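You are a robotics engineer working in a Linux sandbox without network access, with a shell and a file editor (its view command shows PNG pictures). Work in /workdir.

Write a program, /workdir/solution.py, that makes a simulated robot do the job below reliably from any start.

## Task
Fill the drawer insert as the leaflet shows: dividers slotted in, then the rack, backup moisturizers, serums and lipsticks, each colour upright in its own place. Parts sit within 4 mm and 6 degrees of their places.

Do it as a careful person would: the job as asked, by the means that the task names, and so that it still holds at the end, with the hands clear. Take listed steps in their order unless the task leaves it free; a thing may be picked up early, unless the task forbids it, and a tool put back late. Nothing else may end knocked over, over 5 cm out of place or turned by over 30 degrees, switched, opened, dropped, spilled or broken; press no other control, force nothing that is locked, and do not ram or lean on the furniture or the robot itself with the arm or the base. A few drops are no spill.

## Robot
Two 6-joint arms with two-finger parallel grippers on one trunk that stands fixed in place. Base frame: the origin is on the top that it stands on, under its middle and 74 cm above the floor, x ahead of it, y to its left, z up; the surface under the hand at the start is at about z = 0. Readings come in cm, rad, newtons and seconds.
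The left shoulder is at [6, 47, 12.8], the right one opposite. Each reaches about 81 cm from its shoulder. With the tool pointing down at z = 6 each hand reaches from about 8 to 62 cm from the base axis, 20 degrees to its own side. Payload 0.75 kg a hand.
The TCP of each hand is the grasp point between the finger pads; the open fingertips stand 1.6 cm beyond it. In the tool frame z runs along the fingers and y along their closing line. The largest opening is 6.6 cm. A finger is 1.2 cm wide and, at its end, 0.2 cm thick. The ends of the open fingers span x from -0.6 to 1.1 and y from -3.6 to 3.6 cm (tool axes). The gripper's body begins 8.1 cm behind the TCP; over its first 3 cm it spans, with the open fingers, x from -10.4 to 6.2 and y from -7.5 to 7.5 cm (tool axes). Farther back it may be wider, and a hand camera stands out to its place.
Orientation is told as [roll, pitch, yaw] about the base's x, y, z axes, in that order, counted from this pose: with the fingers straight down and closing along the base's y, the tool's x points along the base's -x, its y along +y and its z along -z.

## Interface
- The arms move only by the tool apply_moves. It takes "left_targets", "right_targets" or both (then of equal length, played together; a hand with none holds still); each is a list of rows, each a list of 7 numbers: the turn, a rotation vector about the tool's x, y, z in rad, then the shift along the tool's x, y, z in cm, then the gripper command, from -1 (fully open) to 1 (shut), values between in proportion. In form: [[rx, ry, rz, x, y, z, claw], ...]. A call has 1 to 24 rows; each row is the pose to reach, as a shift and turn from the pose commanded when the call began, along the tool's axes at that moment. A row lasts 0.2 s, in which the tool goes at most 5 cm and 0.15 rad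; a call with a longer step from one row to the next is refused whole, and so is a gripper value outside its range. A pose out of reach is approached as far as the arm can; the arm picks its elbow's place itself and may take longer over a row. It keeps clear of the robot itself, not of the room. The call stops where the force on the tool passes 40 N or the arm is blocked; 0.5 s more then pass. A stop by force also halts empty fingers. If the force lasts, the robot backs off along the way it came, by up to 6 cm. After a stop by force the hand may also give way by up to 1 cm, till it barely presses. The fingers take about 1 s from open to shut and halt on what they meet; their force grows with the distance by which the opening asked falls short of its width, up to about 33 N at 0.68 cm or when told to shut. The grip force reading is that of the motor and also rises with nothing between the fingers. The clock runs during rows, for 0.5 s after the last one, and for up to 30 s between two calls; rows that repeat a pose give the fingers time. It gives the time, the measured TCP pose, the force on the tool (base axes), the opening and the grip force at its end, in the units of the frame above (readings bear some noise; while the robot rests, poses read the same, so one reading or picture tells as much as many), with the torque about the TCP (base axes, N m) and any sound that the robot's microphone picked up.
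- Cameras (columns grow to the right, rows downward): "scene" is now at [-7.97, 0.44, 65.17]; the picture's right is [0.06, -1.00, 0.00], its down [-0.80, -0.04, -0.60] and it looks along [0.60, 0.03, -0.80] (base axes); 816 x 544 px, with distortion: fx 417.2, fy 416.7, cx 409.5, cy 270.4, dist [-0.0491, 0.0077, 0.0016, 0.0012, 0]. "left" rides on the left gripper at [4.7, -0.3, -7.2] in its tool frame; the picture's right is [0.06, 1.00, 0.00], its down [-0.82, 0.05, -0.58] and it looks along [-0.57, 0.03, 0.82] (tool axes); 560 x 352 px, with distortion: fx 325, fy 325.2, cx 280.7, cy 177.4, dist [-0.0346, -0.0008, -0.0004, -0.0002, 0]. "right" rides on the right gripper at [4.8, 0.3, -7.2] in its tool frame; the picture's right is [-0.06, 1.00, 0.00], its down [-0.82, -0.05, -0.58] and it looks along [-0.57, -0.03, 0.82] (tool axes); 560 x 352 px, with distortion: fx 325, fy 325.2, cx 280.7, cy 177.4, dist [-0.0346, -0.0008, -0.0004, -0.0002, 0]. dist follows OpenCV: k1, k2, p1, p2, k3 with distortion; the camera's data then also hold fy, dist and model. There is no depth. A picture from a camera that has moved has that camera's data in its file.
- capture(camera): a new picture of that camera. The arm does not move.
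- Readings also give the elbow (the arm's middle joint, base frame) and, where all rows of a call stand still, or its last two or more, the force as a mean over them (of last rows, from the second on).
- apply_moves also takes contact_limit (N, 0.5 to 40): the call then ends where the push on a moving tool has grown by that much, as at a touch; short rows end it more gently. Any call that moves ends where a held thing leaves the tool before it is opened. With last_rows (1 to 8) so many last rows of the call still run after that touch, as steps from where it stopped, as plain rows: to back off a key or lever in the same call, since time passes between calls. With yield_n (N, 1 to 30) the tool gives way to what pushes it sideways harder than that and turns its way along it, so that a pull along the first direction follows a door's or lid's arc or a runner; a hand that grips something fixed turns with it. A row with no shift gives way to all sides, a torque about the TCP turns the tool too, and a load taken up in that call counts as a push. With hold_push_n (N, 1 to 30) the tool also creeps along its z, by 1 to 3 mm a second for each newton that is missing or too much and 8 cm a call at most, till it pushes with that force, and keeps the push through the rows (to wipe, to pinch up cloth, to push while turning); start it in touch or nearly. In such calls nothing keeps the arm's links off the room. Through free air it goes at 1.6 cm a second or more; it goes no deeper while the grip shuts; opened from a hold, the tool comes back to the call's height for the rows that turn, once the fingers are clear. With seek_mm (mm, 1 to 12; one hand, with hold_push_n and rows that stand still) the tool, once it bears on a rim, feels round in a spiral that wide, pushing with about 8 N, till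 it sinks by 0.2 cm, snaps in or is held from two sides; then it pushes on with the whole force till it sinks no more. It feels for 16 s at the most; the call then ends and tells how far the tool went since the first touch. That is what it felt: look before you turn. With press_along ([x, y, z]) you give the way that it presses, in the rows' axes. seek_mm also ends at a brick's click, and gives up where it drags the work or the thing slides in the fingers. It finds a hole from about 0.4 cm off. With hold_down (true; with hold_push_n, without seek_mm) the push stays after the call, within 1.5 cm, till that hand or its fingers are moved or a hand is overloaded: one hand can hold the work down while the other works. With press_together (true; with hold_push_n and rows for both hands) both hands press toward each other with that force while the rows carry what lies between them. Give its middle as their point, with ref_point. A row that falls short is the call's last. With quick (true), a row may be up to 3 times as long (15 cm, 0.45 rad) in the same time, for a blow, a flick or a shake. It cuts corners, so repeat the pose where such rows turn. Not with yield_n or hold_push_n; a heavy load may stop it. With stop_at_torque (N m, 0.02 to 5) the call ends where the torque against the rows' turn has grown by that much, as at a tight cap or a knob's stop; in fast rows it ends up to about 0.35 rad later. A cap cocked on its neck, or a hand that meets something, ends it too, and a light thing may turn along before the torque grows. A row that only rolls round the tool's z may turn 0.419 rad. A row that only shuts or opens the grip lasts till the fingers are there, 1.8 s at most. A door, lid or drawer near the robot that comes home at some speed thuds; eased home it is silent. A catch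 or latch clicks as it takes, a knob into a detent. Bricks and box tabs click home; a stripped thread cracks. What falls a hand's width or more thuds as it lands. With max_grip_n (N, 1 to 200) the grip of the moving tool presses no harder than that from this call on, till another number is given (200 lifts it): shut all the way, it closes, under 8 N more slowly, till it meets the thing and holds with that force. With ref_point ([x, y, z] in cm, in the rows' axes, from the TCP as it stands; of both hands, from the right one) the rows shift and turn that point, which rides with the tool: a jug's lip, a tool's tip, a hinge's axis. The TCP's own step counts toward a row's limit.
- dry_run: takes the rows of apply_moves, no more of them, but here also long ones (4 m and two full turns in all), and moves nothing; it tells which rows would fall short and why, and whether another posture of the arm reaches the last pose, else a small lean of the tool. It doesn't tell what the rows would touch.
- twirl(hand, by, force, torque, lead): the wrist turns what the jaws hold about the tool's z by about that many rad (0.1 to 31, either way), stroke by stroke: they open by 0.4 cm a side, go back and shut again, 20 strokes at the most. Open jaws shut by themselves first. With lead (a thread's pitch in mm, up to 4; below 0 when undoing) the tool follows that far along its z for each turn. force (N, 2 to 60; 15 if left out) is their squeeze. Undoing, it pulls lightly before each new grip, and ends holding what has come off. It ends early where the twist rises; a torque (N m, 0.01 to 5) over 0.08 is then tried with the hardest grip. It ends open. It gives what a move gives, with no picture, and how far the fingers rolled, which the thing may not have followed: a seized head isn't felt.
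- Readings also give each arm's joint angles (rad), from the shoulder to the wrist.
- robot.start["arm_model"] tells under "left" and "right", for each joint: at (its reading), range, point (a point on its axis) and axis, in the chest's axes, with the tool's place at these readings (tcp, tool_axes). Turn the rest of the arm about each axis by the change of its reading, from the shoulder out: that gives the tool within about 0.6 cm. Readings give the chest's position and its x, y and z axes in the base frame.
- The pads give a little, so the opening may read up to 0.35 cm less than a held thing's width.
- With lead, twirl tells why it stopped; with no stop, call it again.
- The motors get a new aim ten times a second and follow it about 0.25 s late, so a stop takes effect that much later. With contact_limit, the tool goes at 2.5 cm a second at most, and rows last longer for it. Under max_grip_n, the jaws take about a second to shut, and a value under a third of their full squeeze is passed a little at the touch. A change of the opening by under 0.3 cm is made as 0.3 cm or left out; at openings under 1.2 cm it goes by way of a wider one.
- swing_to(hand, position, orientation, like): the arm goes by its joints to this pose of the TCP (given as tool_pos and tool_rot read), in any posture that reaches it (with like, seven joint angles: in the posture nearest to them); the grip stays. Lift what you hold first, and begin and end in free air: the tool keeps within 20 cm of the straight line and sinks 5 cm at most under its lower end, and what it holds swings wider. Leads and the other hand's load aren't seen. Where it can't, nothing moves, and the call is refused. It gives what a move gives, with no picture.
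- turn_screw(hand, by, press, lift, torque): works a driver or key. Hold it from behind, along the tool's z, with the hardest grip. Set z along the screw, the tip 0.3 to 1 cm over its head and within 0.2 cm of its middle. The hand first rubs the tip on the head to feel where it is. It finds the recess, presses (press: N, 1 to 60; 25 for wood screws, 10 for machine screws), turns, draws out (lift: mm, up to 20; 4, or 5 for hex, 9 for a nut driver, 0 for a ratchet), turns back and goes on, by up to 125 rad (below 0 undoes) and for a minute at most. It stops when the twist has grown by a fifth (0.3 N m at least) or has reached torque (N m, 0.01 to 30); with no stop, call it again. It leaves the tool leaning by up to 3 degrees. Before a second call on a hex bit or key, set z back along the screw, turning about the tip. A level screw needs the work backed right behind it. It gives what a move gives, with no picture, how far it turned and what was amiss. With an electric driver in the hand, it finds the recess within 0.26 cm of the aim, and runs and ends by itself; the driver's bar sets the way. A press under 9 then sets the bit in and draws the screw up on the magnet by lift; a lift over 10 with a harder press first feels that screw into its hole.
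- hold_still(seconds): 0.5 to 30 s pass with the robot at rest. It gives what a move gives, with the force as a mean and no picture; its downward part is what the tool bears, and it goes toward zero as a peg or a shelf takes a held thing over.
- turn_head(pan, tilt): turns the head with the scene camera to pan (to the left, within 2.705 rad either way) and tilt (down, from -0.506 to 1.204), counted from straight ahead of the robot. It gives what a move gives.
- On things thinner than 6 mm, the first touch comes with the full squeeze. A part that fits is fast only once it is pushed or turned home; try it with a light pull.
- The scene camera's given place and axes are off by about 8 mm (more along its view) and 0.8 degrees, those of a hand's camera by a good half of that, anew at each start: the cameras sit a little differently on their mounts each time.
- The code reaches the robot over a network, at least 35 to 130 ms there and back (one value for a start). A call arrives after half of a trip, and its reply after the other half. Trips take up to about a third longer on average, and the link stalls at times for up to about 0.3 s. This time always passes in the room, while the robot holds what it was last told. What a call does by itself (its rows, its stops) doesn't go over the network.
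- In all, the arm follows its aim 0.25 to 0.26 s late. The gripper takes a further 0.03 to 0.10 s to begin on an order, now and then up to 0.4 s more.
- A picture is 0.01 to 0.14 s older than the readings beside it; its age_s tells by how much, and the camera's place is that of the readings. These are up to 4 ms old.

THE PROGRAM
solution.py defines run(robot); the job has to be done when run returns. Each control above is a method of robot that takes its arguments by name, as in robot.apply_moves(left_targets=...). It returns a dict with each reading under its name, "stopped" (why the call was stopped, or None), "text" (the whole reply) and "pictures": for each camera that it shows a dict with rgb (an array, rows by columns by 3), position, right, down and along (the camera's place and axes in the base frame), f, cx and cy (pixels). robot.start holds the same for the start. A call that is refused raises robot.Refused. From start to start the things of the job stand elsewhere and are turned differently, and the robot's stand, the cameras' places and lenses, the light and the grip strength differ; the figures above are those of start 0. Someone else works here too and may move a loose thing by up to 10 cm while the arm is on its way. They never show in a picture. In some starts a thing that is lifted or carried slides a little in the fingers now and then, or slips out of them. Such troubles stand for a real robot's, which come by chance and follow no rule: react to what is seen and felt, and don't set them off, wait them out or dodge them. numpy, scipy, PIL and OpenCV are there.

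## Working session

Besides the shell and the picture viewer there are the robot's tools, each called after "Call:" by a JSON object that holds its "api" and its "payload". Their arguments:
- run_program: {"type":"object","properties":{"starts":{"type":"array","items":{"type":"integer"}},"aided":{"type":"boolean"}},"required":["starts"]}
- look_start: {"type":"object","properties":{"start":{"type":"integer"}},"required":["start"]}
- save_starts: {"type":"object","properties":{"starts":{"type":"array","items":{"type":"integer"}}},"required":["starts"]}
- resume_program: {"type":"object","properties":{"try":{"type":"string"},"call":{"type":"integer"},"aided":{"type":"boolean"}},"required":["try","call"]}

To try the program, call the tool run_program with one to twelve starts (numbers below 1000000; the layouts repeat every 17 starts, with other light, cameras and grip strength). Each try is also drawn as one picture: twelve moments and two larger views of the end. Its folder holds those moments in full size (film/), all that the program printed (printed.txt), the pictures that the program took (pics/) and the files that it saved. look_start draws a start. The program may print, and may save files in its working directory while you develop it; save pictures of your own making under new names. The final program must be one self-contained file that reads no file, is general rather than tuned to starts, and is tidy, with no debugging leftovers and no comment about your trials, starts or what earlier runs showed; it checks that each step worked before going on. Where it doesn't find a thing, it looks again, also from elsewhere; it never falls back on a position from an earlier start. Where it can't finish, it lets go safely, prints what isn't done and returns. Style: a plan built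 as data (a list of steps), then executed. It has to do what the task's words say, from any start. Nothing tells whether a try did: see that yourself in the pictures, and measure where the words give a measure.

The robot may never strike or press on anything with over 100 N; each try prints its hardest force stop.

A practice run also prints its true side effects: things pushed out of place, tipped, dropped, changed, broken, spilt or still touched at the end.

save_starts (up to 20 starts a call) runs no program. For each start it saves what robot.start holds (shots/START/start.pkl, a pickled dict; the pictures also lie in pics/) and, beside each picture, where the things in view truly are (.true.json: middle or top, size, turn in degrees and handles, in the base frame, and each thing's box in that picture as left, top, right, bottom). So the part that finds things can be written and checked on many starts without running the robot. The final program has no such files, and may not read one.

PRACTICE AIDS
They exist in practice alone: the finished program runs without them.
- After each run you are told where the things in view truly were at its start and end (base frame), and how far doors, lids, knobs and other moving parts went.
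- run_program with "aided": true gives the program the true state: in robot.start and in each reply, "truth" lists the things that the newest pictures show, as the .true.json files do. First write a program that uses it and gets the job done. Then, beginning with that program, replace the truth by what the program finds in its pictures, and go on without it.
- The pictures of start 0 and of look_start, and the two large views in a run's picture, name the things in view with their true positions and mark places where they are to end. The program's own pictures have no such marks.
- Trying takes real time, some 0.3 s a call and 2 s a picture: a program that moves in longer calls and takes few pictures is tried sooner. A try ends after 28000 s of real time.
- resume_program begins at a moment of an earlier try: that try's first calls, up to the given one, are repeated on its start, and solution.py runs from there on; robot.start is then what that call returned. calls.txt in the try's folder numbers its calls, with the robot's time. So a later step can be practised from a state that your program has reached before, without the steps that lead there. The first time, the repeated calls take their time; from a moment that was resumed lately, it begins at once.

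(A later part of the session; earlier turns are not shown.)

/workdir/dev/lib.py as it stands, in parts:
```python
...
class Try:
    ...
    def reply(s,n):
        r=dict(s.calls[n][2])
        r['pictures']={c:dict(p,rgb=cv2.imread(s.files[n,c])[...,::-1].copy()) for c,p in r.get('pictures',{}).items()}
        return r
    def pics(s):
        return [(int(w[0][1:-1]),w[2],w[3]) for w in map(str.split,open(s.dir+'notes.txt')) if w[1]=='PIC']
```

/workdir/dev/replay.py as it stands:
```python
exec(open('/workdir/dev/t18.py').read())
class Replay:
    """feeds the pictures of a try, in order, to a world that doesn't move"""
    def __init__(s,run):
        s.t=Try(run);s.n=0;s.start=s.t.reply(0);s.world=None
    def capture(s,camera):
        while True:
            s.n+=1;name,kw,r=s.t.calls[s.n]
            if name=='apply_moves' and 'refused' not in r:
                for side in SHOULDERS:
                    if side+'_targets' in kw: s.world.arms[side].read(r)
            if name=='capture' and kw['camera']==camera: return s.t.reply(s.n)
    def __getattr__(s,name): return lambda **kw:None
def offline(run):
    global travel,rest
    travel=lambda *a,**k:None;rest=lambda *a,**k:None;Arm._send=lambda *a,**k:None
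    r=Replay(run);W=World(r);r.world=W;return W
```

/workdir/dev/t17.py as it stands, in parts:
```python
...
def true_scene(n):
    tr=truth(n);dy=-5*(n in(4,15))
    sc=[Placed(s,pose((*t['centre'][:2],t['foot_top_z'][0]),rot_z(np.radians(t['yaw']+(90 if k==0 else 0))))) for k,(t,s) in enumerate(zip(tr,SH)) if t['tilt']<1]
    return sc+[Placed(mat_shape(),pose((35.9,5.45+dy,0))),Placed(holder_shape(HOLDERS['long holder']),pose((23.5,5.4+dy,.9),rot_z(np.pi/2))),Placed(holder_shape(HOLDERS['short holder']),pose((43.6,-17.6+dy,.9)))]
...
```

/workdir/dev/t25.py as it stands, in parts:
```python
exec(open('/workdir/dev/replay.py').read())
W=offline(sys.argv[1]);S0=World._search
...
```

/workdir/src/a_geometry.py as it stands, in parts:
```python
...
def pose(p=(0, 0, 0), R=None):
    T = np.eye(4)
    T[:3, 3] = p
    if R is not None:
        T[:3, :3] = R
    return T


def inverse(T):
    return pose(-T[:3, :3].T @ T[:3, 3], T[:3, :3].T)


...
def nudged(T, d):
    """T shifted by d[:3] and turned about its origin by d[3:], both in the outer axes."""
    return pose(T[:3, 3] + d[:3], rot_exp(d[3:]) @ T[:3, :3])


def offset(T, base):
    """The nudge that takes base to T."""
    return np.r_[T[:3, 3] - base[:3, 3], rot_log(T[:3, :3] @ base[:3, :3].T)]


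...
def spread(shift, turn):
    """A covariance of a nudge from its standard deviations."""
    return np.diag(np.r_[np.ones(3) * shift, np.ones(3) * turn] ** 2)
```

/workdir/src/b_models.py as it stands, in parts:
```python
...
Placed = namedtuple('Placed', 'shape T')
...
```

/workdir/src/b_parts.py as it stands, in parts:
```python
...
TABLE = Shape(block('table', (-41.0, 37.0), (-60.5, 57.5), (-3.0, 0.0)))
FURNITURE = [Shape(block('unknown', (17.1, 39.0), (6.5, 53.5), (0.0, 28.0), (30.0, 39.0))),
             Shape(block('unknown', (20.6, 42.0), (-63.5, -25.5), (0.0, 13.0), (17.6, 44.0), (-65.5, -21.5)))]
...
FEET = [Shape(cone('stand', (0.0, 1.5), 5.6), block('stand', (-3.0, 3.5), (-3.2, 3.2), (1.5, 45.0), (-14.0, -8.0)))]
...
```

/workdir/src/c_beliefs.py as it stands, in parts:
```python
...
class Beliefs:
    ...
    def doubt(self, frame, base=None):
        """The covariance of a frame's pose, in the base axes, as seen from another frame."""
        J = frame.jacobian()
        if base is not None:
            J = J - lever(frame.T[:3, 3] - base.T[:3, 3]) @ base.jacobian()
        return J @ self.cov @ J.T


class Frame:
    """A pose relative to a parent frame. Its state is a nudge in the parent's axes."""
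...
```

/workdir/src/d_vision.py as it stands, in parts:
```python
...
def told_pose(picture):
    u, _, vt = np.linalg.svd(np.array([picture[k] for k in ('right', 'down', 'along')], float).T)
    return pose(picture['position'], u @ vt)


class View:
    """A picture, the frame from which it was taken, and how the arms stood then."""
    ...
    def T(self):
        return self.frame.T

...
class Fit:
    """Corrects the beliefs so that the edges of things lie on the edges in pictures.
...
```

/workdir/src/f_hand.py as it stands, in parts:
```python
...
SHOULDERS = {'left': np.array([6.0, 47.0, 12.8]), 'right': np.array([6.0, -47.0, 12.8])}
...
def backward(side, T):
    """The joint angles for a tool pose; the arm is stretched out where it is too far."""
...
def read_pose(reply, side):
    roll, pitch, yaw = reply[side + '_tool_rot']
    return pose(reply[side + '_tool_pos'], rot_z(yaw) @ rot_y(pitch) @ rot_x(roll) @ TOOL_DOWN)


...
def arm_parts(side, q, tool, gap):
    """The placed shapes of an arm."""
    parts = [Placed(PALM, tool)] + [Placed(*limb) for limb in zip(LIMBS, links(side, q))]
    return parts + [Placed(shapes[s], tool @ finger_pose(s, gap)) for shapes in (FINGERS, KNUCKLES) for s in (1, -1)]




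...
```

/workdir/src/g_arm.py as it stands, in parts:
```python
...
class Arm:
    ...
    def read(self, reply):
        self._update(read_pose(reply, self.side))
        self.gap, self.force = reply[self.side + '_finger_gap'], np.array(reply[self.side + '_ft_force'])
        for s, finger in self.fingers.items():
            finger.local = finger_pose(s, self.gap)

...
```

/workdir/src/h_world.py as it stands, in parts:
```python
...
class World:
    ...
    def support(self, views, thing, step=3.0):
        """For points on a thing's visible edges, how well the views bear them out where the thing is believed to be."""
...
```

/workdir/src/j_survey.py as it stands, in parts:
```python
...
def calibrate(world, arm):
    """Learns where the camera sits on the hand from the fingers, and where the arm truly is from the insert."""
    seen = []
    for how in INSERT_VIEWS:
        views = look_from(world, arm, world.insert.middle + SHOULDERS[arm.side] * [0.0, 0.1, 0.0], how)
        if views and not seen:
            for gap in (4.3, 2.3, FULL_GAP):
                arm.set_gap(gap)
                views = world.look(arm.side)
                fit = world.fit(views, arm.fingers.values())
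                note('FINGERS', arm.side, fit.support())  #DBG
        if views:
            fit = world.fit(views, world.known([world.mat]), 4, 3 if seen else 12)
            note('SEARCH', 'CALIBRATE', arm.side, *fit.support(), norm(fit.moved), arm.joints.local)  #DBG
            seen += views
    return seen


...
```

Call:
{"api": "run_program", "payload": {"starts": [18,19,20,21,22,23,24,26,29,30,32]}}

```text
start 18: the program ran to its end; ended at 74 s after 45 calls; force stops 0; side effects: none; picture: runs/009_start18/film.png
truly, at the start (base frame, cm): drawer insert middle [39.7, 5.4, 2.8], turned -90.0 degrees; long divider middle [25.2, 5.4, 2.3], turned -90.0 degrees; long divider middle [21.8, 5.4, 2.3], turned -90.0 degrees; short divider middle [43.6, -14.1, 2.3], turned 0.0 degrees; short divider middle [43.6, -17.6, 2.3], turned 0.0 degrees; short divider middle [43.6, -21.1, 2.3], turned 0.0 degrees; backup moisturizer middle [37.9, 27.6, 3.3], turned -117.0 degrees; backup moisturizer middle [36.6, 46.6, 3.3], turned 123.0 degrees; backup moisturizer middle [37.7, 36.8, 3.3], turned -81.0 degrees; backup moisturizer middle [47.1, 27.4, 3.3], turned -63.0 degrees; face serum middle [24.1, 34.6, 5.4], turned -1.0 degrees; face serum middle [29.5, 25.4, 5.4], turned -83.0 degrees; face serum middle [46.4, 47.0, 5.4], turned -145.0 degrees; face serum middle [11.0, 23.6, 4.5], turned 17.0 degrees; lipstick rack middle [36.9, -34.4, 3.0], turned 0.0 degrees; lipstick middle [15.2, 9.5, 3.7], turned 80.0 degrees
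truly, at the end (base frame, cm): drawer insert middle [39.7, 5.4, 2.8], turned -90.0 degrees; long divider middle [25.2, 5.4, 2.3], turned -90.0 degrees; long divider middle [21.8, 5.4, 2.3], turned -90.0 degrees; short divider middle [43.6, -14.1, 2.3], turned 0.0 degrees; short divider middle [43.6, -17.6, 2.3], turned 0.0 degrees; short divider middle [43.6, -21.1, 2.3], turned 0.0 degrees; backup moisturizer middle [37.9, 27.6, 3.3], turned -117.0 degrees; backup moisturizer middle [36.6, 46.6, 3.3], turned 123.0 degrees; backup moisturizer middle [37.7, 36.8, 3.3], turned -81.0 degrees; backup moisturizer middle [47.1, 27.4, 3.3], turned -63.0 degrees; face serum middle [24.1, 34.6, 5.4], turned -1.0 degrees; face serum middle [29.5, 25.4, 5.4], turned -83.0 degrees; face serum middle [46.4, 47.0, 5.4], turned -145.0 degrees; face serum middle [11.0, 23.6, 4.5], turned 17.0 degrees; lipstick rack middle [36.9, -34.4, 3.0], turned 0.0 degrees; lipstick middle [15.2, 9.5, 3.7], turned 80.0 degrees
missing ['yellow serum', 'teal serum', 'pink lipstick', 'black lipstick'] 36

start 19: the program ran to its end; ended at 74 s after 45 calls; force stops 0; side effects: none; picture: runs/009_start19/film.png
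truly, at the start (base frame, cm): drawer insert middle [39.0, 5.2, 2.8], turned -90.0 degrees; long divider middle [24.5, 5.2, 2.3], turned -90.0 degrees; long divider middle [21.1, 5.2, 2.3], turned -90.0 degrees; short divider middle [43.0, -14.2, 2.3], turned 0.0 degrees; short divider middle [43.0, -17.7, 2.3], turned 0.0 degrees; short divider middle [43.0, -21.2, 2.3], turned 0.0 degrees; backup moisturizer middle [22.7, 48.4, 3.3], turned 40.0 degrees; backup moisturizer middle [44.4, 48.2, 3.3], turned 39.0 degrees; backup moisturizer middle [40.7, 37.5, 3.3], turned 136.0 degrees; backup moisturizer middle [46.3, 27.3, 3.3], turned -63.0 degrees; face serum middle [29.5, 40.4, 5.4], turned -72.0 degrees; face serum middle [36.2, 26.0, 5.4], turned 116.0 degrees; face serum middle [35.0, 48.3, 5.4], turned -111.0 degrees; face serum middle [19.5, 39.3, 5.4], turned 33.0 degrees; lipstick rack middle [36.4, -34.6, 3.0], turned 0.0 degrees; lipstick middle [24.3, -26.3, 4.6], turned -51.0 degrees
truly, at the end (base frame, cm): drawer insert middle [39.0, 5.2, 2.8], turned -90.0 degrees; long divider middle [24.5, 5.2, 2.3], turned -90.0 degrees; long divider middle [21.1, 5.2, 2.3], turned -90.0 degrees; short divider middle [43.0, -14.2, 2.3], turned 0.0 degrees; short divider middle [43.0, -17.7, 2.3], turned 0.0 degrees; short divider middle [43.0, -21.2, 2.3], turned 0.0 degrees; backup moisturizer middle [22.7, 48.4, 3.3], turned 40.0 degrees; backup moisturizer middle [44.4, 48.2, 3.3], turned 39.0 degrees; backup moisturizer middle [40.7, 37.5, 3.3], turned 136.0 degrees; backup moisturizer middle [46.3, 27.3, 3.3], turned -63.0 degrees; face serum middle [29.5, 40.4, 5.4], turned -72.0 degrees; face serum middle [36.2, 26.0, 5.4], turned 116.0 degrees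; face serum middle [35.0, 48.3, 5.4], turned -111.0 degrees; face serum middle [19.5, 39.3, 5.4], turned 33.0 degrees; lipstick rack middle [36.4, -34.6, 3.0], turned 0.0 degrees; lipstick middle [24.3, -26.3, 4.6], turned -51.0 degrees
missing [] 34

start 20: the program ran to its end; ended at 76 s after 45 calls; force stops 0; side effects: none; picture: runs/009_start20/film.png
truly, at the start (base frame, cm): drawer insert middle [39.7, 5.4, 2.8], turned -90.0 degrees; long divider middle [25.2, 5.4, 2.3], turned -90.0 degrees; long divider middle [21.8, 5.4, 2.3], turned -90.0 degrees; short divider middle [43.6, -14.1, 2.3], turned 0.0 degrees; short divider middle [43.6, -17.6, 2.3], turned 0.0 degrees; short divider middle [43.6, -21.1, 2.3], turned 0.0 degrees; backup moisturizer middle [23.6, 47.8, 3.3], turned 9.0 degrees; backup moisturizer middle [37.7, 30.5, 3.3], turned 9.0 degrees; backup moisturizer middle [42.1, 47.6, 3.3], turned -87.0 degrees; backup moisturizer middle [41.1, 38.0, 3.3], turned -92.0 degrees; face serum middle [13.5, 26.3, 1.8], turned -91.0 degrees; face serum middle [44.3, 25.8, 5.4], turned 167.0 degrees; face serum middle [31.6, 44.8, 5.4], turned -118.0 degrees; face serum middle [15.7, 18.8, 4.5], turned 167.0 degrees; lipstick rack middle [28.6, -36.0, 3.0], turned -6.0 degrees; lipstick middle [25.5, -21.5, 4.6], turned -10.0 degrees
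truly, at the end (base frame, cm): drawer insert middle [39.7, 5.4, 2.8], turned -90.0 degrees; long divider middle [25.2, 5.4, 2.3], turned -90.0 degrees; long divider middle [21.8, 5.4, 2.3], turned -90.0 degrees; short divider middle [43.6, -14.1, 2.3], turned 0.0 degrees; short divider middle [43.6, -17.6, 2.3], turned 0.0 degrees; short divider middle [43.6, -21.1, 2.3], turned 0.0 degrees; backup moisturizer middle [23.6, 47.8, 3.3], turned 9.0 degrees; backup moisturizer middle [37.7, 30.5, 3.3], turned 9.0 degrees; backup moisturizer middle [42.1, 47.6, 3.3], turned -87.0 degrees; backup moisturizer middle [41.1, 38.0, 3.3], turned -92.0 degrees; face serum middle [13.5, 26.3, 1.8], turned -91.0 degrees; face serum middle [44.3, 25.8, 5.4], turned 167.0 degrees; face serum middle [31.6, 44.8, 5.4], turned -118.0 degrees; face serum middle [15.7, 18.8, 4.5], turned 167.0 degrees; lipstick rack middle [28.6, -36.0, 3.0], turned -6.0 degrees; lipstick middle [25.5, -21.5, 4.6], turned -10.0 degrees
missing [] 36

start 21: the program ran to its end; ended at 72 s after 43 calls; force stops 0; side effects: none; picture: runs/009_start21/film.png
truly, at the start (base frame, cm): drawer insert middle [39.7, 0.4, 2.8], turned -90.0 degrees; long divider middle [25.2, 0.4, 2.3], turned -90.0 degrees; long divider middle [21.8, 0.4, 2.3], turned -90.0 degrees; short divider middle [43.6, -19.1, 2.3], turned 0.0 degrees; short divider middle [43.6, -22.6, 2.3], turned 0.0 degrees; short divider middle [43.6, -26.1, 2.3], turned 0.0 degrees; backup moisturizer middle [37.9, 22.6, 3.3], turned -117.0 degrees; backup moisturizer middle [28.6, 43.3, 3.3], turned -29.0 degrees; backup moisturizer middle [42.2, 43.6, 3.3], turned -145.0 degrees; backup moisturizer middle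 [47.1, 22.4, 3.3], turned -63.0 degrees; face serum middle [24.2, 36.2, 5.4], turned -77.0 degrees; face serum middle [29.3, 20.3, 5.4], turned 96.0 degrees; face serum middle [36.4, 31.9, 5.4], turned -48.0 degrees; face serum middle [23.2, 22.2, 5.4], turned 101.0 degrees; lipstick rack middle [36.9, -39.4, 3.0], turned 0.0 degrees; lipstick middle [16.8, -14.5, 3.7], turned -81.0 degrees
truly, at the end (base frame, cm): drawer insert middle [39.7, 0.4, 2.8], turned -90.0 degrees; long divider middle [25.2, 0.4, 2.3], turned -90.0 degrees; long divider middle [21.8, 0.4, 2.3], turned -90.0 degrees; short divider middle [43.6, -19.1, 2.3], turned 0.0 degrees; short divider middle [43.6, -22.6, 2.3], turned 0.0 degrees; short divider middle [43.6, -26.1, 2.3], turned 0.0 degrees; backup moisturizer middle [37.9, 22.6, 3.3], turned -117.0 degrees; backup moisturizer middle [28.6, 43.3, 3.3], turned -29.0 degrees; backup moisturizer middle [42.2, 43.6, 3.3], turned -145.0 degrees; backup moisturizer middle [47.1, 22.4, 3.3], turned -63.0 degrees; face serum middle [24.2, 36.2, 5.4], turned -77.0 degrees; face serum middle [29.3, 20.3, 5.4], turned 96.0 degrees; face serum middle [36.4, 31.9, 5.4], turned -48.0 degrees; face serum middle [23.2, 22.2, 5.4], turned 101.0 degrees; lipstick rack middle [36.9, -39.4, 3.0], turned 0.0 degrees; lipstick middle [16.8, -14.5, 3.7], turned -81.0 degrees
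missing ['black serum'] 34

start 22: the program ran to its end; ended at 72 s after 45 calls; force stops 0; side effects: none; picture: runs/009_start22/film.png
truly, at the start (base frame, cm): drawer insert middle [39.7, 5.4, 2.8], turned -90.0 degrees; long divider middle [25.2, 5.4, 2.3], turned -90.0 degrees; long divider middle [21.8, 5.4, 2.3], turned -90.0 degrees; short divider middle [43.6, -14.1, 2.3], turned 0.0 degrees; short divider middle [43.6, -17.6, 2.3], turned 0.0 degrees; short divider middle [43.6, -21.1, 2.3], turned 0.0 degrees; backup moisturizer middle [28.7, 48.5, 3.3], turned 164.0 degrees; backup moisturizer middle [40.5, 37.5, 3.3], turned 23.0 degrees; backup moisturizer middle [20.5, 43.8, 3.3], turned 164.0 degrees; backup moisturizer middle [47.1, 27.4, 3.3], turned -63.0 degrees; face serum middle [28.9, 39.2, 5.4], turned -69.0 degrees; face serum middle [29.5, 25.4, 5.4], turned -83.0 degrees; face serum middle [39.0, 45.4, 5.4], turned 99.0 degrees; face serum middle [20.4, 29.7, 5.4], turned -85.0 degrees; lipstick rack middle [36.9, -34.4, 3.0], turned 0.0 degrees; lipstick middle [24.9, -26.5, 4.6], turned -141.0 degrees
truly, at the end (base frame, cm): drawer insert middle [39.7, 5.4, 2.8], turned -90.0 degrees; long divider middle [25.2, 5.4, 2.3], turned -90.0 degrees; long divider middle [21.8, 5.4, 2.3], turned -90.0 degrees; short divider middle [43.6, -14.1, 2.3], turned 0.0 degrees; short divider middle [43.6, -17.6, 2.3], turned 0.0 degrees; short divider middle [43.6, -21.1, 2.3], turned 0.0 degrees; backup moisturizer middle [28.7, 48.5, 3.3], turned 164.0 degrees; backup moisturizer middle [40.5, 37.5, 3.3], turned 23.0 degrees; backup moisturizer middle [20.5, 43.8, 3.3], turned 164.0 degrees; backup moisturizer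 middle [47.1, 27.4, 3.3], turned -63.0 degrees; face serum middle [28.9, 39.2, 5.4], turned -69.0 degrees; face serum middle [29.5, 25.4, 5.4], turned -83.0 degrees; face serum middle [39.0, 45.4, 5.4], turned 99.0 degrees; face serum middle [20.4, 29.7, 5.4], turned -85.0 degrees; lipstick rack middle [36.9, -34.4, 3.0], turned 0.0 degrees; lipstick middle [24.9, -26.5, 4.6], turned -141.0 degrees
missing ['short divider 3', 'yellow serum'] 36

start 23: the program ran to its end; ended at 72 s after 45 calls; force stops 0; side effects: none; picture: runs/009_start23/film.png
truly, at the start (base frame, cm): drawer insert middle [39.7, 5.4, 2.8], turned -90.0 degrees; long divider middle [25.2, 5.4, 2.3], turned -90.0 degrees; long divider middle [21.8, 5.4, 2.3], turned -90.0 degrees; short divider middle [43.6, -14.1, 2.3], turned 0.0 degrees; short divider middle [43.6, -17.6, 2.3], turned 0.0 degrees; short divider middle [43.6, -21.1, 2.3], turned 0.0 degrees; backup moisturizer middle [37.9, 27.6, 3.3], turned -117.0 degrees; backup moisturizer middle [45.1, 43.7, 3.3], turned -16.0 degrees; backup moisturizer middle [33.1, 39.6, 3.3], turned 112.0 degrees; backup moisturizer middle [45.1, 32.0, 3.3], turned 110.0 degrees; face serum middle [12.3, 27.1, 1.8], turned 87.0 degrees; face serum middle [29.5, 25.4, 5.4], turned -83.0 degrees; face serum middle [38.4, 48.4, 5.4], turned -79.0 degrees; face serum middle [25.0, 37.2, 5.4], turned 148.0 degrees; lipstick rack middle [36.9, -34.4, 3.0], turned 0.0 degrees; lipstick middle [19.7, -11.7, 4.6], turned 93.0 degrees
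truly, at the end (base frame, cm): drawer insert middle [39.7, 5.4, 2.8], turned -90.0 degrees; long divider middle [25.2, 5.4, 2.3], turned -90.0 degrees; long divider middle [21.8, 5.4, 2.3], turned -90.0 degrees; short divider middle [43.6, -14.1, 2.3], turned 0.0 degrees; short divider middle [43.6, -17.6, 2.3], turned 0.0 degrees; short divider middle [43.6, -21.1, 2.3], turned 0.0 degrees; backup moisturizer middle [37.9, 27.6, 3.3], turned -117.0 degrees; backup moisturizer middle [45.1, 43.7, 3.3], turned -16.0 degrees; backup moisturizer middle [33.1, 39.6, 3.3], turned 112.0 degrees; backup moisturizer middle [45.1, 32.0, 3.3], turned 110.0 degrees; face serum middle [12.3, 27.1, 1.8], turned 87.0 degrees; face serum middle [29.5, 25.4, 5.4], turned -83.0 degrees; face serum middle [38.4, 48.4, 5.4], turned -79.0 degrees; face serum middle [25.0, 37.2, 5.4], turned 148.0 degrees; lipstick rack middle [36.9, -34.4, 3.0], turned 0.0 degrees; lipstick middle [19.7, -11.7, 4.6], turned 93.0 degrees
missing ['long holder', 'brown serum', 'yellow serum', 'teal serum', 'black lipstick'] 36

start 24: the program ran to its end; ended at 74 s after 45 calls; force stops 0; side effects: none; picture: runs/009_start24/film.png
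truly, at the start (base frame, cm): drawer insert middle [39.7, 5.4, 2.8], turned -90.0 degrees; long divider middle [25.2, 5.4, 2.3], turned -90.0 degrees; long divider middle [21.8, 5.4, 2.3], turned -90.0 degrees; short divider middle [43.6, -14.1, 2.3], turned 0.0 degrees; short divider middle [43.6, -17.6, 2.3], turned 0.0 degrees; short divider middle [43.6, -21.1, 2.3], turned 0.0 degrees; backup moisturizer middle [37.9, 27.6, 3.3], turned -117.0 degrees; backup moisturizer middle [46.9, 36.6, 3.3], turned -99.0 degrees; backup moisturizer middle [26.1, 45.8, 3.3], turned 115.0 degrees; backup moisturizer middle [44.7, 45.9, 3.3], turned -10.0 degrees; face serum middle [13.6, 35.8, 1.8], turned 91.0 degrees; face serum middle [29.5, 25.4, 5.4], turned -83.0 degrees; face serum middle [36.3, 45.1, 5.4], turned -27.0 degrees; face serum middle [13.1, 24.4, 1.8], turned -86.0 degrees; lipstick rack middle [34.4, -37.8, 3.0], turned 175.0 degrees; lipstick middle [16.3, -2.0, 3.7], turned -176.0 degrees
truly, at the end (base frame, cm): drawer insert middle [39.7, 5.4, 2.8], turned -90.0 degrees; long divider middle [25.2, 5.4, 2.3], turned -90.0 degrees; long divider middle [21.8, 5.4, 2.3], turned -90.0 degrees; short divider middle [43.6, -14.1, 2.3], turned 0.0 degrees; short divider middle [43.6, -17.6, 2.3], turned 0.0 degrees; short divider middle [43.6, -21.1, 2.3], turned 0.0 degrees; backup moisturizer middle [37.9, 27.6, 3.3], turned -117.0 degrees; backup moisturizer middle [46.9, 36.6, 3.3], turned -99.0 degrees; backup moisturizer middle [26.1, 45.8, 3.3], turned 115.0 degrees; backup moisturizer middle [44.7, 45.9, 3.3], turned -10.0 degrees; face serum middle [13.6, 35.8, 1.8], turned 91.0 degrees; face serum middle [29.5, 25.4, 5.4], turned -83.0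 degrees; face serum middle [36.3, 45.1, 5.4], turned -27.0 degrees; face serum middle [13.1, 24.4, 1.8], turned -86.0 degrees; lipstick rack middle [34.4, -37.8, 3.0], turned 175.0 degrees; lipstick middle [16.3, -2.0, 3.7], turned -176.0 degrees
missing ['short holder', 'short divider 2', 'short divider 3'] 34

start 26: the program ran to its end; ended at 73 s after 45 calls; force stops 0; side effects: none; picture: runs/009_start26/film.png
truly, at the start (base frame, cm): drawer insert middle [39.7, 5.4, 2.8], turned -90.0 degrees; long divider middle [25.2, 5.4, 2.3], turned -90.0 degrees; long divider middle [21.8, 5.4, 2.3], turned -90.0 degrees; short divider middle [43.6, -14.1, 2.3], turned 0.0 degrees; short divider middle [43.6, -17.6, 2.3], turned 0.0 degrees; short divider middle [43.6, -21.1, 2.3], turned 0.0 degrees; backup moisturizer middle [37.9, 27.6, 3.3], turned -117.0 degrees; backup moisturizer middle [44.9, 40.1, 3.3], turned 79.0 degrees; backup moisturizer middle [45.3, 49.3, 3.3], turned -112.0 degrees; backup moisturizer middle [47.1, 27.4, 3.3], turned -63.0 degrees; face serum middle [21.5, 26.8, 5.4], turned 91.0 degrees; face serum middle [29.1, 26.6, 5.4], turned -102.0 degrees; face serum middle [37.2, 46.6, 5.4], turned -115.0 degrees; face serum middle [26.9, 43.7, 5.4], turned -11.0 degrees; lipstick rack middle [35.9, -38.0, 3.0], turned -166.0 degrees; lipstick middle [15.6, -7.6, 3.7], turned -6.0 degrees
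truly, at the end (base frame, cm): drawer insert middle [39.7, 5.4, 2.8], turned -90.0 degrees; long divider middle [25.2, 5.4, 2.3], turned -90.0 degrees; long divider middle [21.8, 5.4, 2.3], turned -90.0 degrees; short divider middle [43.6, -14.1, 2.3], turned 0.0 degrees; short divider middle [43.6, -17.6, 2.3], turned 0.0 degrees; short divider middle [43.6, -21.1, 2.3], turned 0.0 degrees; backup moisturizer middle [37.9, 27.6, 3.3], turned -117.0 degrees; backup moisturizer middle [44.9, 40.1, 3.3], turned 79.0 degrees; backup moisturizer middle [45.3, 49.3, 3.3], turned -112.0 degrees; backup moisturizer middle [47.1, 27.4, 3.3], turned -63.0 degrees; face serum middle [21.5, 26.8, 5.4], turned 91.0 degrees; face serum middle [29.1, 26.6, 5.4], turned -102.0 degrees; face serum middle [37.2, 46.6, 5.4], turned -115.0 degrees; face serum middle [26.9, 43.7, 5.4], turned -11.0 degrees; lipstick rack middle [35.9, -38.0, 3.0], turned -166.0 degrees; lipstick middle [15.6, -7.6, 3.7], turned -6.0 degrees
missing [] 35

start 29: the program ran to its end; ended at 76 s after 45 calls; force stops 0; side effects: none; picture: runs/009_start29/film.png
truly, at the start (base frame, cm): drawer insert middle [39.2, 6.6, 2.8], turned -91.0 degrees; long divider middle [25.2, 5.4, 2.3], turned -90.0 degrees; long divider middle [21.8, 5.4, 2.3], turned -90.0 degrees; short divider middle [43.6, -14.1, 2.3], turned 0.0 degrees; short divider middle [43.6, -17.6, 2.3], turned 0.0 degrees; short divider middle [43.6, -21.1, 2.3], turned 0.0 degrees; backup moisturizer middle [35.4, 42.8, 3.3], turned -75.0 degrees; backup moisturizer middle [37.8, 30.0, 3.3], turned -80.0 degrees; backup moisturizer middle [24.5, 47.2, 3.3], turned 105.0 degrees; backup moisturizer middle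 [46.0, 47.3, 3.3], turned 152.0 degrees; face serum middle [10.7, 12.1, 4.5], turned -44.0 degrees; face serum middle [45.2, 25.9, 5.4], turned -19.0 degrees; face serum middle [38.4, 55.4, 1.8], turned 180.0 degrees; face serum middle [20.6, 31.8, 5.4], turned 15.0 degrees; lipstick rack middle [36.9, -34.4, 3.0], turned 0.0 degrees; lipstick middle [9.0, 4.4, 3.7], turned -133.0 degrees
truly, at the end (base frame, cm): drawer insert middle [39.2, 6.6, 2.8], turned -91.0 degrees; long divider middle [25.2, 5.4, 2.3], turned -90.0 degrees; long divider middle [21.8, 5.4, 2.3], turned -90.0 degrees; short divider middle [43.6, -14.1, 2.3], turned 0.0 degrees; short divider middle [43.6, -17.6, 2.3], turned 0.0 degrees; short divider middle [43.6, -21.1, 2.3], turned 0.0 degrees; backup moisturizer middle [35.4, 42.8, 3.3], turned -75.0 degrees; backup moisturizer middle [37.8, 30.0, 3.3], turned -80.0 degrees; backup moisturizer middle [24.5, 47.2, 3.3], turned 105.0 degrees; backup moisturizer middle [46.0, 47.3, 3.3], turned 152.0 degrees; face serum middle [10.7, 12.1, 4.5], turned -44.0 degrees; face serum middle [45.2, 25.9, 5.4], turned -19.0 degrees; face serum middle [38.4, 55.4, 1.8], turned 180.0 degrees; face serum middle [20.6, 31.8, 5.4], turned 15.0 degrees; lipstick rack middle [36.9, -34.4, 3.0], turned 0.0 degrees; lipstick middle [9.0, 4.4, 3.7], turned -133.0 degrees
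missing ['rack', 'white jar', 'short holder', 'short divider 1', 'short divider 2', 'black serum', 'black lipstick'] 37

start 30: the program ran to its end; ended at 77 s after 45 calls; force stops 0; side effects: none; picture: runs/009_start30/film.png
truly, at the start (base frame, cm): drawer insert middle [39.7, 5.4, 2.8], turned -90.0 degrees; long divider middle [25.2, 5.4, 2.3], turned -90.0 degrees; long divider middle [21.8, 5.4, 2.3], turned -90.0 degrees; short divider middle [43.6, -14.1, 2.3], turned 0.0 degrees; short divider middle [43.6, -17.6, 2.3], turned 0.0 degrees; short divider middle [43.6, -21.1, 2.3], turned 0.0 degrees; backup moisturizer middle [24.2, 49.0, 3.3], turned -118.0 degrees; backup moisturizer middle [44.5, 48.1, 3.3], turned 133.0 degrees; backup moisturizer middle [45.7, 39.7, 3.3], turned 59.0 degrees; backup moisturizer middle [45.5, 30.2, 3.3], turned 124.0 degrees; face serum middle [28.7, 33.1, 5.4], turned -1.0 degrees; face serum middle [27.0, 27.1, 5.4], turned 52.0 degrees; face serum middle [38.0, 40.7, 5.4], turned -35.0 degrees; face serum middle [19.8, 28.5, 5.4], turned -144.0 degrees; lipstick rack middle [36.9, -34.4, 3.0], turned 0.0 degrees; lipstick middle [15.0, -19.5, 0.9], turned 90.0 degrees
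truly, at the end (base frame, cm): drawer insert middle [39.7, 5.4, 2.8], turned -90.0 degrees; long divider middle [25.2, 5.4, 2.3], turned -90.0 degrees; long divider middle [21.8, 5.4, 2.3], turned -90.0 degrees; short divider middle [43.6, -14.1, 2.3], turned 0.0 degrees; short divider middle [43.6, -17.6, 2.3], turned 0.0 degrees; short divider middle [43.6, -21.1, 2.3], turned 0.0 degrees; backup moisturizer middle [24.2, 49.0, 3.3], turned -118.0 degrees; backup moisturizer middle [44.5, 48.1, 3.3], turned 133.0 degrees; backup moisturizer middle [45.7, 39.7, 3.3], turned 59.0 degrees; backup moisturizer middle [45.5, 30.2, 3.3], turned 124.0 degrees; face serum middle [28.7, 33.1, 5.4], turned -1.0 degrees; face serum middle [27.0, 27.1, 5.4], turned 52.0 degrees; face serum middle [38.0, 40.7, 5.4], turned -35.0 degrees; face serum middle [19.8, 28.5, 5.4], turned -144.0 degrees; lipstick rack middle [36.9, -34.4, 3.0], turned 0.0 degrees; lipstick middle [15.0, -19.5, 0.9], turned 90.0 degrees
missing ['purple lipstick', 'black lipstick'] 35

start 32: the program ran to its end; ended at 69 s after 43 calls; force stops 0; side effects: none; picture: runs/009_start32/film.png
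truly, at the start (base frame, cm): drawer insert middle [38.0, 3.1, 2.8], turned -91.0 degrees; long divider middle [25.2, 0.4, 2.3], turned -90.0 degrees; long divider middle [21.8, 0.4, 2.3], turned -90.0 degrees; short divider middle [43.6, -19.1, 2.3], turned 0.0 degrees; short divider middle [43.6, -22.6, 2.3], turned 0.0 degrees; short divider middle [43.6, -26.1, 2.3], turned 0.0 degrees; backup moisturizer middle [37.9, 22.6, 3.3], turned -117.0 degrees; backup moisturizer middle [45.8, 28.2, 3.3], turned 130.0 degrees; backup moisturizer middle [37.7, 31.8, 3.3], turned -81.0 degrees; backup moisturizer middle [29.3, 43.2, 3.3], turned -119.0 degrees; face serum middle [10.8, 14.1, 4.5], turned -72.0 degrees; face serum middle [29.5, 20.4, 5.4], turned -83.0 degrees; face serum middle [44.0, 39.9, 5.4], turned -27.0 degrees; face serum middle [12.4, 33.9, 1.8], turned 84.0 degrees; lipstick rack middle [21.4, -33.0, 3.0], turned -176.0 degrees; lipstick middle [14.8, -11.4, 0.9], turned 99.0 degrees
truly, at the end (base frame, cm): drawer insert middle [38.0, 3.1, 2.8], turned -91.0 degrees; long divider middle [25.2, 0.4, 2.3], turned -90.0 degrees; long divider middle [21.8, 0.4, 2.3], turned -90.0 degrees; short divider middle [43.6, -19.1, 2.3], turned 0.0 degrees; short divider middle [43.6, -22.6, 2.3], turned 0.0 degrees; short divider middle [43.6, -26.1, 2.3], turned 0.0 degrees; backup moisturizer middle [37.9, 22.6, 3.3], turned -117.0 degrees; backup moisturizer middle [45.8, 28.2, 3.3], turned 130.0 degrees; backup moisturizer middle [37.7, 31.8, 3.3], turned -81.0 degrees; backup moisturizer middle [29.3, 43.2, 3.3], turned -119.0 degrees; face serum middle [10.8, 14.1, 4.5], turned -72.0 degrees; face serum middle [29.5, 20.4, 5.4], turned -83.0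 degrees; face serum middle [44.0, 39.9, 5.4], turned -27.0 degrees; face serum middle [12.4, 33.9, 1.8], turned 84.0 degrees; lipstick rack middle [21.4, -33.0, 3.0], turned -176.0 degrees; lipstick middle [14.8, -11.4, 0.9], turned 99.0 degrees
missing [] 35
```

```bash
cd /workdir; for s in 18 23 29 22 30 24 21; do echo "== $s"; grep -h "CALIBRATE\|insert True\|SEARCH mat\|long holder [TF]\| False" runs/009_start$s/notes.txt | sed 's/SEARCH //;s/CALIBRATE //;s/\[0\. .*\] tilt 0//' | cut -c1-105 | awk '{$1="";print}' | paste - - | head -12; done
```

```text
== 18
 mat [35.591 4.739] 0.773	 insert True [41.272 5.223 2.599] tilt 1 sup 0.68 n 290 gain 1.31 [332. 330. 309. 177.]
 long holder True [24.963 5.17 2.298] tilt 0 sup 0.84 n 201 gain 0.82 [133. 24.]	 left 0.689 922 4.676 [ 0.023 0.022 -0.026 -0.003 -0.007 -0.044]
 left 0.839 956 3.658 [ 0.028 0.018 -0.018 -0.009 -0.005 -0.044]	 left 0.76 712 4.419 [ 0.025 0.013 -0.013 -0.013 -0.004 -0.056]
 right 0.838 679 3.666 [-0.015 0.028 -0.046 -0.017 0.034 0.026]	 right 0.804 951 3.213 [-0.017 0.023 -0.036 -0.011 0.034 0.03 ]
 right 0.754 677 2.985 [-0.017 0.022 -0.035 -0.007 0.032 0.033]	 mat [35.781 4.969] 0.783
 yellow serum False sup 0.47 n 70 gain 0.36 [16. 16. 13.]	 teal serum False sup 0.00 n 0 gain 0.00 [ 0. -6.]
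 pink lipstick False sup 0.13 n 39 gain -0.22 [ -1. -12.]	 black lipstick False sup 0.28 n 110 gain -0.17 [-2. -2. -8.]
== 23
 mat [35.305 5.75 ] 0.717	 insert True [39.545 6.613 2.791] tilt 0 sup 0.72 n 368 gain 1.53 [408. 379. 368.]
 long holder False sup 0.32 n 153 gain 0.66 [21. 16.]	 left 0.653 568 5.945 [ 0.037 -0.033 -0.019 -0.067 0.039 -0.035]
 left 0.6 924 8.889 [ 0.037 -0.024 -0.016 -0.064 0.034 -0.033]	 left 0.576 625 5.091 [ 0.042 -0.011 -0.036 -0.066 0.044 -0.036]
 right 0.528 612 2.44 [ 0.034 0.02 -0.004 -0.054 -0.011 0.007]	 right 0.524 842 5.525 [ 0.015 0.02 -0.011 -0.038 0.002 -0.011]
 right 0.334 564 4.924 [ 0.015 0.022 -0.019 -0.027 0.015 -0.006]	 mat [35.528 5.384] 0.712
 long holder False sup 0.20 n 597 gain -0.25 [-13. -22.]	 brown serum False sup 0.39 n 130 gain -0.18 [-3. -5. -9.]
 yellow serum False sup 0.38 n 100 gain 0.69 [17. 16. 12.]	 teal serum False sup 0.32 n 110 gain -0.04 [ 0. -3. -7.]
 black lipstick False sup 0.39 n 149 gain 0.26 [16. 16. 16. 10.]	
== 29
 mat [34.718 5.63 ] 0.621	 insert True [39.456 8.244 2.657] tilt 1 sup 0.77 n 334 gain 1.74 [454. 422. 419. 228.]
 long holder True [23.69 6.861 2.299] tilt 0 sup 0.75 n 236 gain 1.80 [160. 31.]	 left 0.668 825 2.717 [ 0.021 -0.02 0.015 -0.008 -0.006 0.022]
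 left 0.797 939 3.287 [ 0.018 -0.03 0.029 -0.015 -0.017 0.009]	 left 0.732 648 2.47 [ 0.022 -0.024 0.022 -0.018 -0.018 0.015]
 right 0.606 686 3.531 [ 0.02 0.034 -0.047 -0.032 0.001 0.012]	 right 0.719 966 3.199 [ 0.016 0.034 -0.048 -0.03 0.008 0.009]
 right 0.595 619 3.7 [ 0.017 0.026 -0.035 -0.028 0.001 0.01 ]	 mat [35.61 5.363] 0.722
 rack False sup 0.40 n 885 gain 0.72 [181. 174. 87. 43.]	 white jar False sup 0.31 n 197 gain 1.33 [44. 44. 44. 43. 21. 9.]
 short holder False sup 0.15 n 813 gain -0.10 [-19. -36. -97.]	 short divider 1 False sup 0.33 n 378 gain 1.30 [32. 31. 30. 18.]
 short divider 2 False sup 0.32 n 400 gain 1.21 [30. 29. 28. 15. 2.]	 black serum False sup 0.35 n 173 gain 0.62 [22. 21. 17. 14. 12. 9.]
 black lipstick False sup 0.40 n 142 gain 0.73 [23. 18. 16. 15. 14. 2.]	
== 22
 mat [35.751 4.752] 0.71	 insert True [39.914 5.791 2.742] tilt 1 sup 0.65 n 313 gain 1.38 [344. 325. 318. 174.]
 long holder True [23.688 6.234 2.299] tilt 0 sup 0.87 n 205 gain 0.62 [135. 25. 5.]	 left 0.691 739 3.866 [-0.01 0.008 -0.011 0.069 0.018 0.063]
 left 0.819 893 3.545 [-0.004 -0.004 0.005 0.059 0.014 0.058]	 left 0.679 621 2.624 [-0.004 -0.001 -0.002 0.055 0.021 0.053]
 right 0.78 891 3.824 [ 0.023 0.016 -0.029 -0.033 0.003 -0.053]	 right 0.792 943 3.173 [ 0.014 0.015 -0.033 -0.027 0.007 -0.062]
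 right 0.732 696 3.001 [ 0.017 0.006 -0.017 -0.03 -0. -0.062]	 mat [35.475 5.316] 0.685
 short divider 3 False sup 0.78 n 145 gain -0.01 [ 25. 25. 9. -16. -21.]	 yellow serum False sup 0.31 n 96 gain 0.99 [14. 10. 10. 5.]
== 30
 mat [35.475 5.167] 0.608	 insert True [41.387 5.743 2.692] tilt 1 sup 0.73 n 325 gain 1.55 [402. 391. 380. 229.]
 long holder True [25.039 5.417 2.298] tilt 0 sup 0.74 n 220 gain 1.71 [150. 21.]	 left 0.718 732 2.793 [ 0.027 0.018 -0.022 -0.005 0.008 0.018]
 left 0.745 890 3.241 [ 0.036 0.012 -0.017 -0.008 0.012 0.027]	 left 0.685 682 3.109 [ 0.033 0.008 -0.013 -0.008 0.016 0.023]
 right 0.732 694 5.081 [-0.008 0.038 -0.056 -0.016 0.024 -0.049]	 right 0.799 943 3.216 [-0.013 0.034 -0.05 -0.008 0.026 -0.05 ]
 right 0.645 665 2.333 [-0.012 0.033 -0.047 -0.006 0.026 -0.044]	 mat [35.847 5.141] 0.707
 purple lipstick False sup 0.00 n 0 gain 0.00 [ 0. 0. 0. -6.]	 black lipstick False sup 0.44 n 34 gain 0.06 [ 3. 2. 1. -8.]
== 24
 mat [34.765 5.843] 0.571	 insert True [38.027 7.674 2.13 ] tilt 1 sup 0.71 n 282 gain 1.29 [335. 302. 301. 293.]
 long holder True [21.791 7.432 2.039] tilt 1 sup 0.77 n 141 gain 1.05 [97. 25.]	 left 0.745 664 4.878 [ 0.026 -0.055 0.051 -0.062 0.01 0.002]
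 left 0.865 773 6.508 [ 0.009 -0.058 0.067 -0.065 -0.024 -0.023]	 left 0.427 571 3.429 [ 0.011 -0.051 0.06 -0.064 -0.025 -0.023]
 right 0.659 847 3.222 [ 0.029 0.019 -0.019 0.043 -0.03 -0.028]	 right 0.839 770 3.007 [ 0.024 0.017 -0.02 0.045 -0.027 -0.036]
 right 0.719 583 4.315 [ 0.025 0.008 -0.004 0.039 -0.035 -0.042]	 mat [34.65 5.176] 0.519
 short holder False sup 0.36 n 78 gain -0.73 [ -8. -14.]	 short divider 2 False sup 0.19 n 213 gain -0.15 [ -1. -5. -12.]
 short divider 3 False sup 0.73 n 157 gain -0.22 [-3. -3.]	
== 21
 mat [34.069 1.501] 0.653	 insert True [38.832 1.607 3.111] tilt 0 sup 0.76 n 421 gain 1.38 [429. 381. 374.]
 long holder True [22.772 1.519 2.3 ] tilt 0 sup 0.85 n 266 gain 0.78 [171. 29.]	 left 0.715 763 3.673 [ 0.023 -0.015 0.02 0.012 0.069 0.053]
 left 0.817 958 3.579 [ 0.024 -0.022 0.032 0.001 0.061 0.046]	 left 0.676 661 2.086 [ 0.028 -0.017 0.024 -0.003 0.061 0.049]
 right 0.707 818 2.81 [ 0.02 0.008 -0.013 0.032 -0.016 -0.016]	 right 0.837 919 2.703 [ 0.013 0.008 -0.015 0.038 -0.009 -0.022]
 right 0.772 639 3.042 [ 0.011 0.002 -0.006 0.041 -0.016 -0.027]	 mat [34.876 1.145] 0.631
 black serum False sup 0.30 n 137 gain 0.15 [ 1. -1. -2.]	
```

```bash
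cd /workdir; cat > dev/t26.py <<'E'
# true camera poses of all survey views, from the true scene
exec(open('/workdir/dev/replay.py').read())
out=[]
for run in sys.argv[2:]:
    n=int(run.split('start')[1])%17;t=Try(run);sc=true_scene(n);dy=-5*(n in(4,15))
    fx=[Placed(s,pose((35.9,5.45+dy,0))) for s in [TABLE]+FURNITURE]+[Placed(s,pose()) for s in FEET]
    caps=[(k,c) for k,c,_ in t.pics()];S=t.reply(0)
    for side in SHOULDERS:
        mine=[k for k,c in caps if c==side];mine=mine[3:]
        mount=inverse(read_pose(S,side))@told_pose(S['pictures'][side]);last=np.zeros(6)
        for j,k in enumerate(mine):
            pic=t.reply(k)['pictures'][side];told=told_pose(pic);q=backward(side,told@inverse(mount));best=None
            for seed in range(10):
                B=Beliefs();base=Frame(B,None,told@nudged(pose(),last));cam=Frame(B,base,None,spread(.9,.045) if j==0 else spread(.7,.025));v=View(pic,cam)
                th=[Frame(B,None,T,spread(.03,.002),s) for s,T in sc if s.radius<30]
                F=Fit(B,[(v,x) for x in th],lambda v:sc+fx+arm_parts(side,q,v.T@inverse(mount),6.6),4,seed)
                s,c=F.support()
                if best is None or s>best[0]: best=(s,c,v.T,B.doubt(cam))
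                if seed>=2 and best[0]>.72: break
            if best[0]>.6: last=offset(inverse(told)@best[2],pose())
            out.append(dict(run=run,side=side,j=j,q=q,told=told,mount=mount,true=best[2],cov=best[3],sup=best[0],n=best[1]))
            print(run,side,j,round(best[0],2),best[1],offset(inverse(told)@best[2],pose()),flush=True)
pickle.dump(out,open(sys.argv[1],'wb'))
E
export OMP_NUM_THREADS=1; (python3 dev/t26.py /tmp/c1.pkl 009_start{18,19,20,21,22,23,24} 008_start0 > /tmp/o1 2>&1 &  python3 dev/t26.py /tmp/c2.pkl 009_start{26,29,30,32} 008_start{8,10,14,16} > /tmp/o2 2>&1; wait); grep "start2[34]" /tmp/o1 | cut -c10-
```

```text
23 left 0 0.63 1097 [-1.045 -0.668  0.313 -0.022 -0.015 -0.083]
23 left 1 0.81 941 [-0.617 -0.285 -0.123  0.043 -0.014 -0.088]
23 left 2 0.67 889 [-1.097 -0.382  0.464 -0.05   0.033 -0.065]
23 left 3 0.63 527 [-0.888 -0.875  0.568 -0.063  0.018 -0.065]
23 left 4 0.72 605 [-0.693 -0.725  0.421 -0.002 -0.028 -0.068]
23 left 5 0.75 797 [-1.256 -0.637  0.317 -0.025 -0.025 -0.077]
23 right 0 0.72 1104 [-0.484 -0.368 -0.522  0.036  0.019 -0.019]
23 right 1 0.79 969 [-0.587  0.11  -0.214  0.025  0.003 -0.03 ]
23 right 2 0.79 1139 [-0.223 -0.519 -0.584  0.03   0.041 -0.004]
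23 right 3 0.79 912 [-0.237 -0.452 -0.41   0.027  0.046 -0.002]
23 right 4 0.79 307 [-0.139 -0.226 -0.293  0.027  0.011 -0.025]
23 right 5 0.76 661 [-0.607 -0.358 -0.673  0.037  0.021 -0.018]
24 left 0 0.75 1196 [ 0.081 -0.178 -0.94  -0.033 -0.037 -0.046]
24 left 1 0.81 992 [ 0.213  0.008 -1.375  0.026 -0.035 -0.052]
24 left 2 0.74 969 [ 0.088 -0.034 -0.897 -0.061  0.014 -0.026]
24 left 3 0.77 511 [ 0.021 -0.381 -0.711 -0.066  0.006 -0.018]
24 left 4 0.73 597 [ 0.442 -0.211 -0.887 -0.015 -0.053 -0.03 ]
24 left 5 0.76 831 [-0.113 -0.12  -0.986 -0.033 -0.047 -0.037]
24 right 0 0.7 1171 [-0.502 -0.483  0.453 -0.043  0.049 -0.023]
24 right 1 0.78 1030 [-0.756 -0.561 -0.049  0.001  0.065 -0.011]
24 right 2 0.75 1040 [-0.589 -0.175  0.454 -0.05   0.011 -0.037]
24 right 3 0.77 701 [-0.674 -0.4    0.407 -0.051  0.013 -0.043]
24 right 4 0.73 225 [-0.123 -1.356  0.462 -0.046  0.038 -0.023]
24 right 5 0.64 710 [-0.095 -0.446  0.457 -0.038  0.052 -0.024]
```

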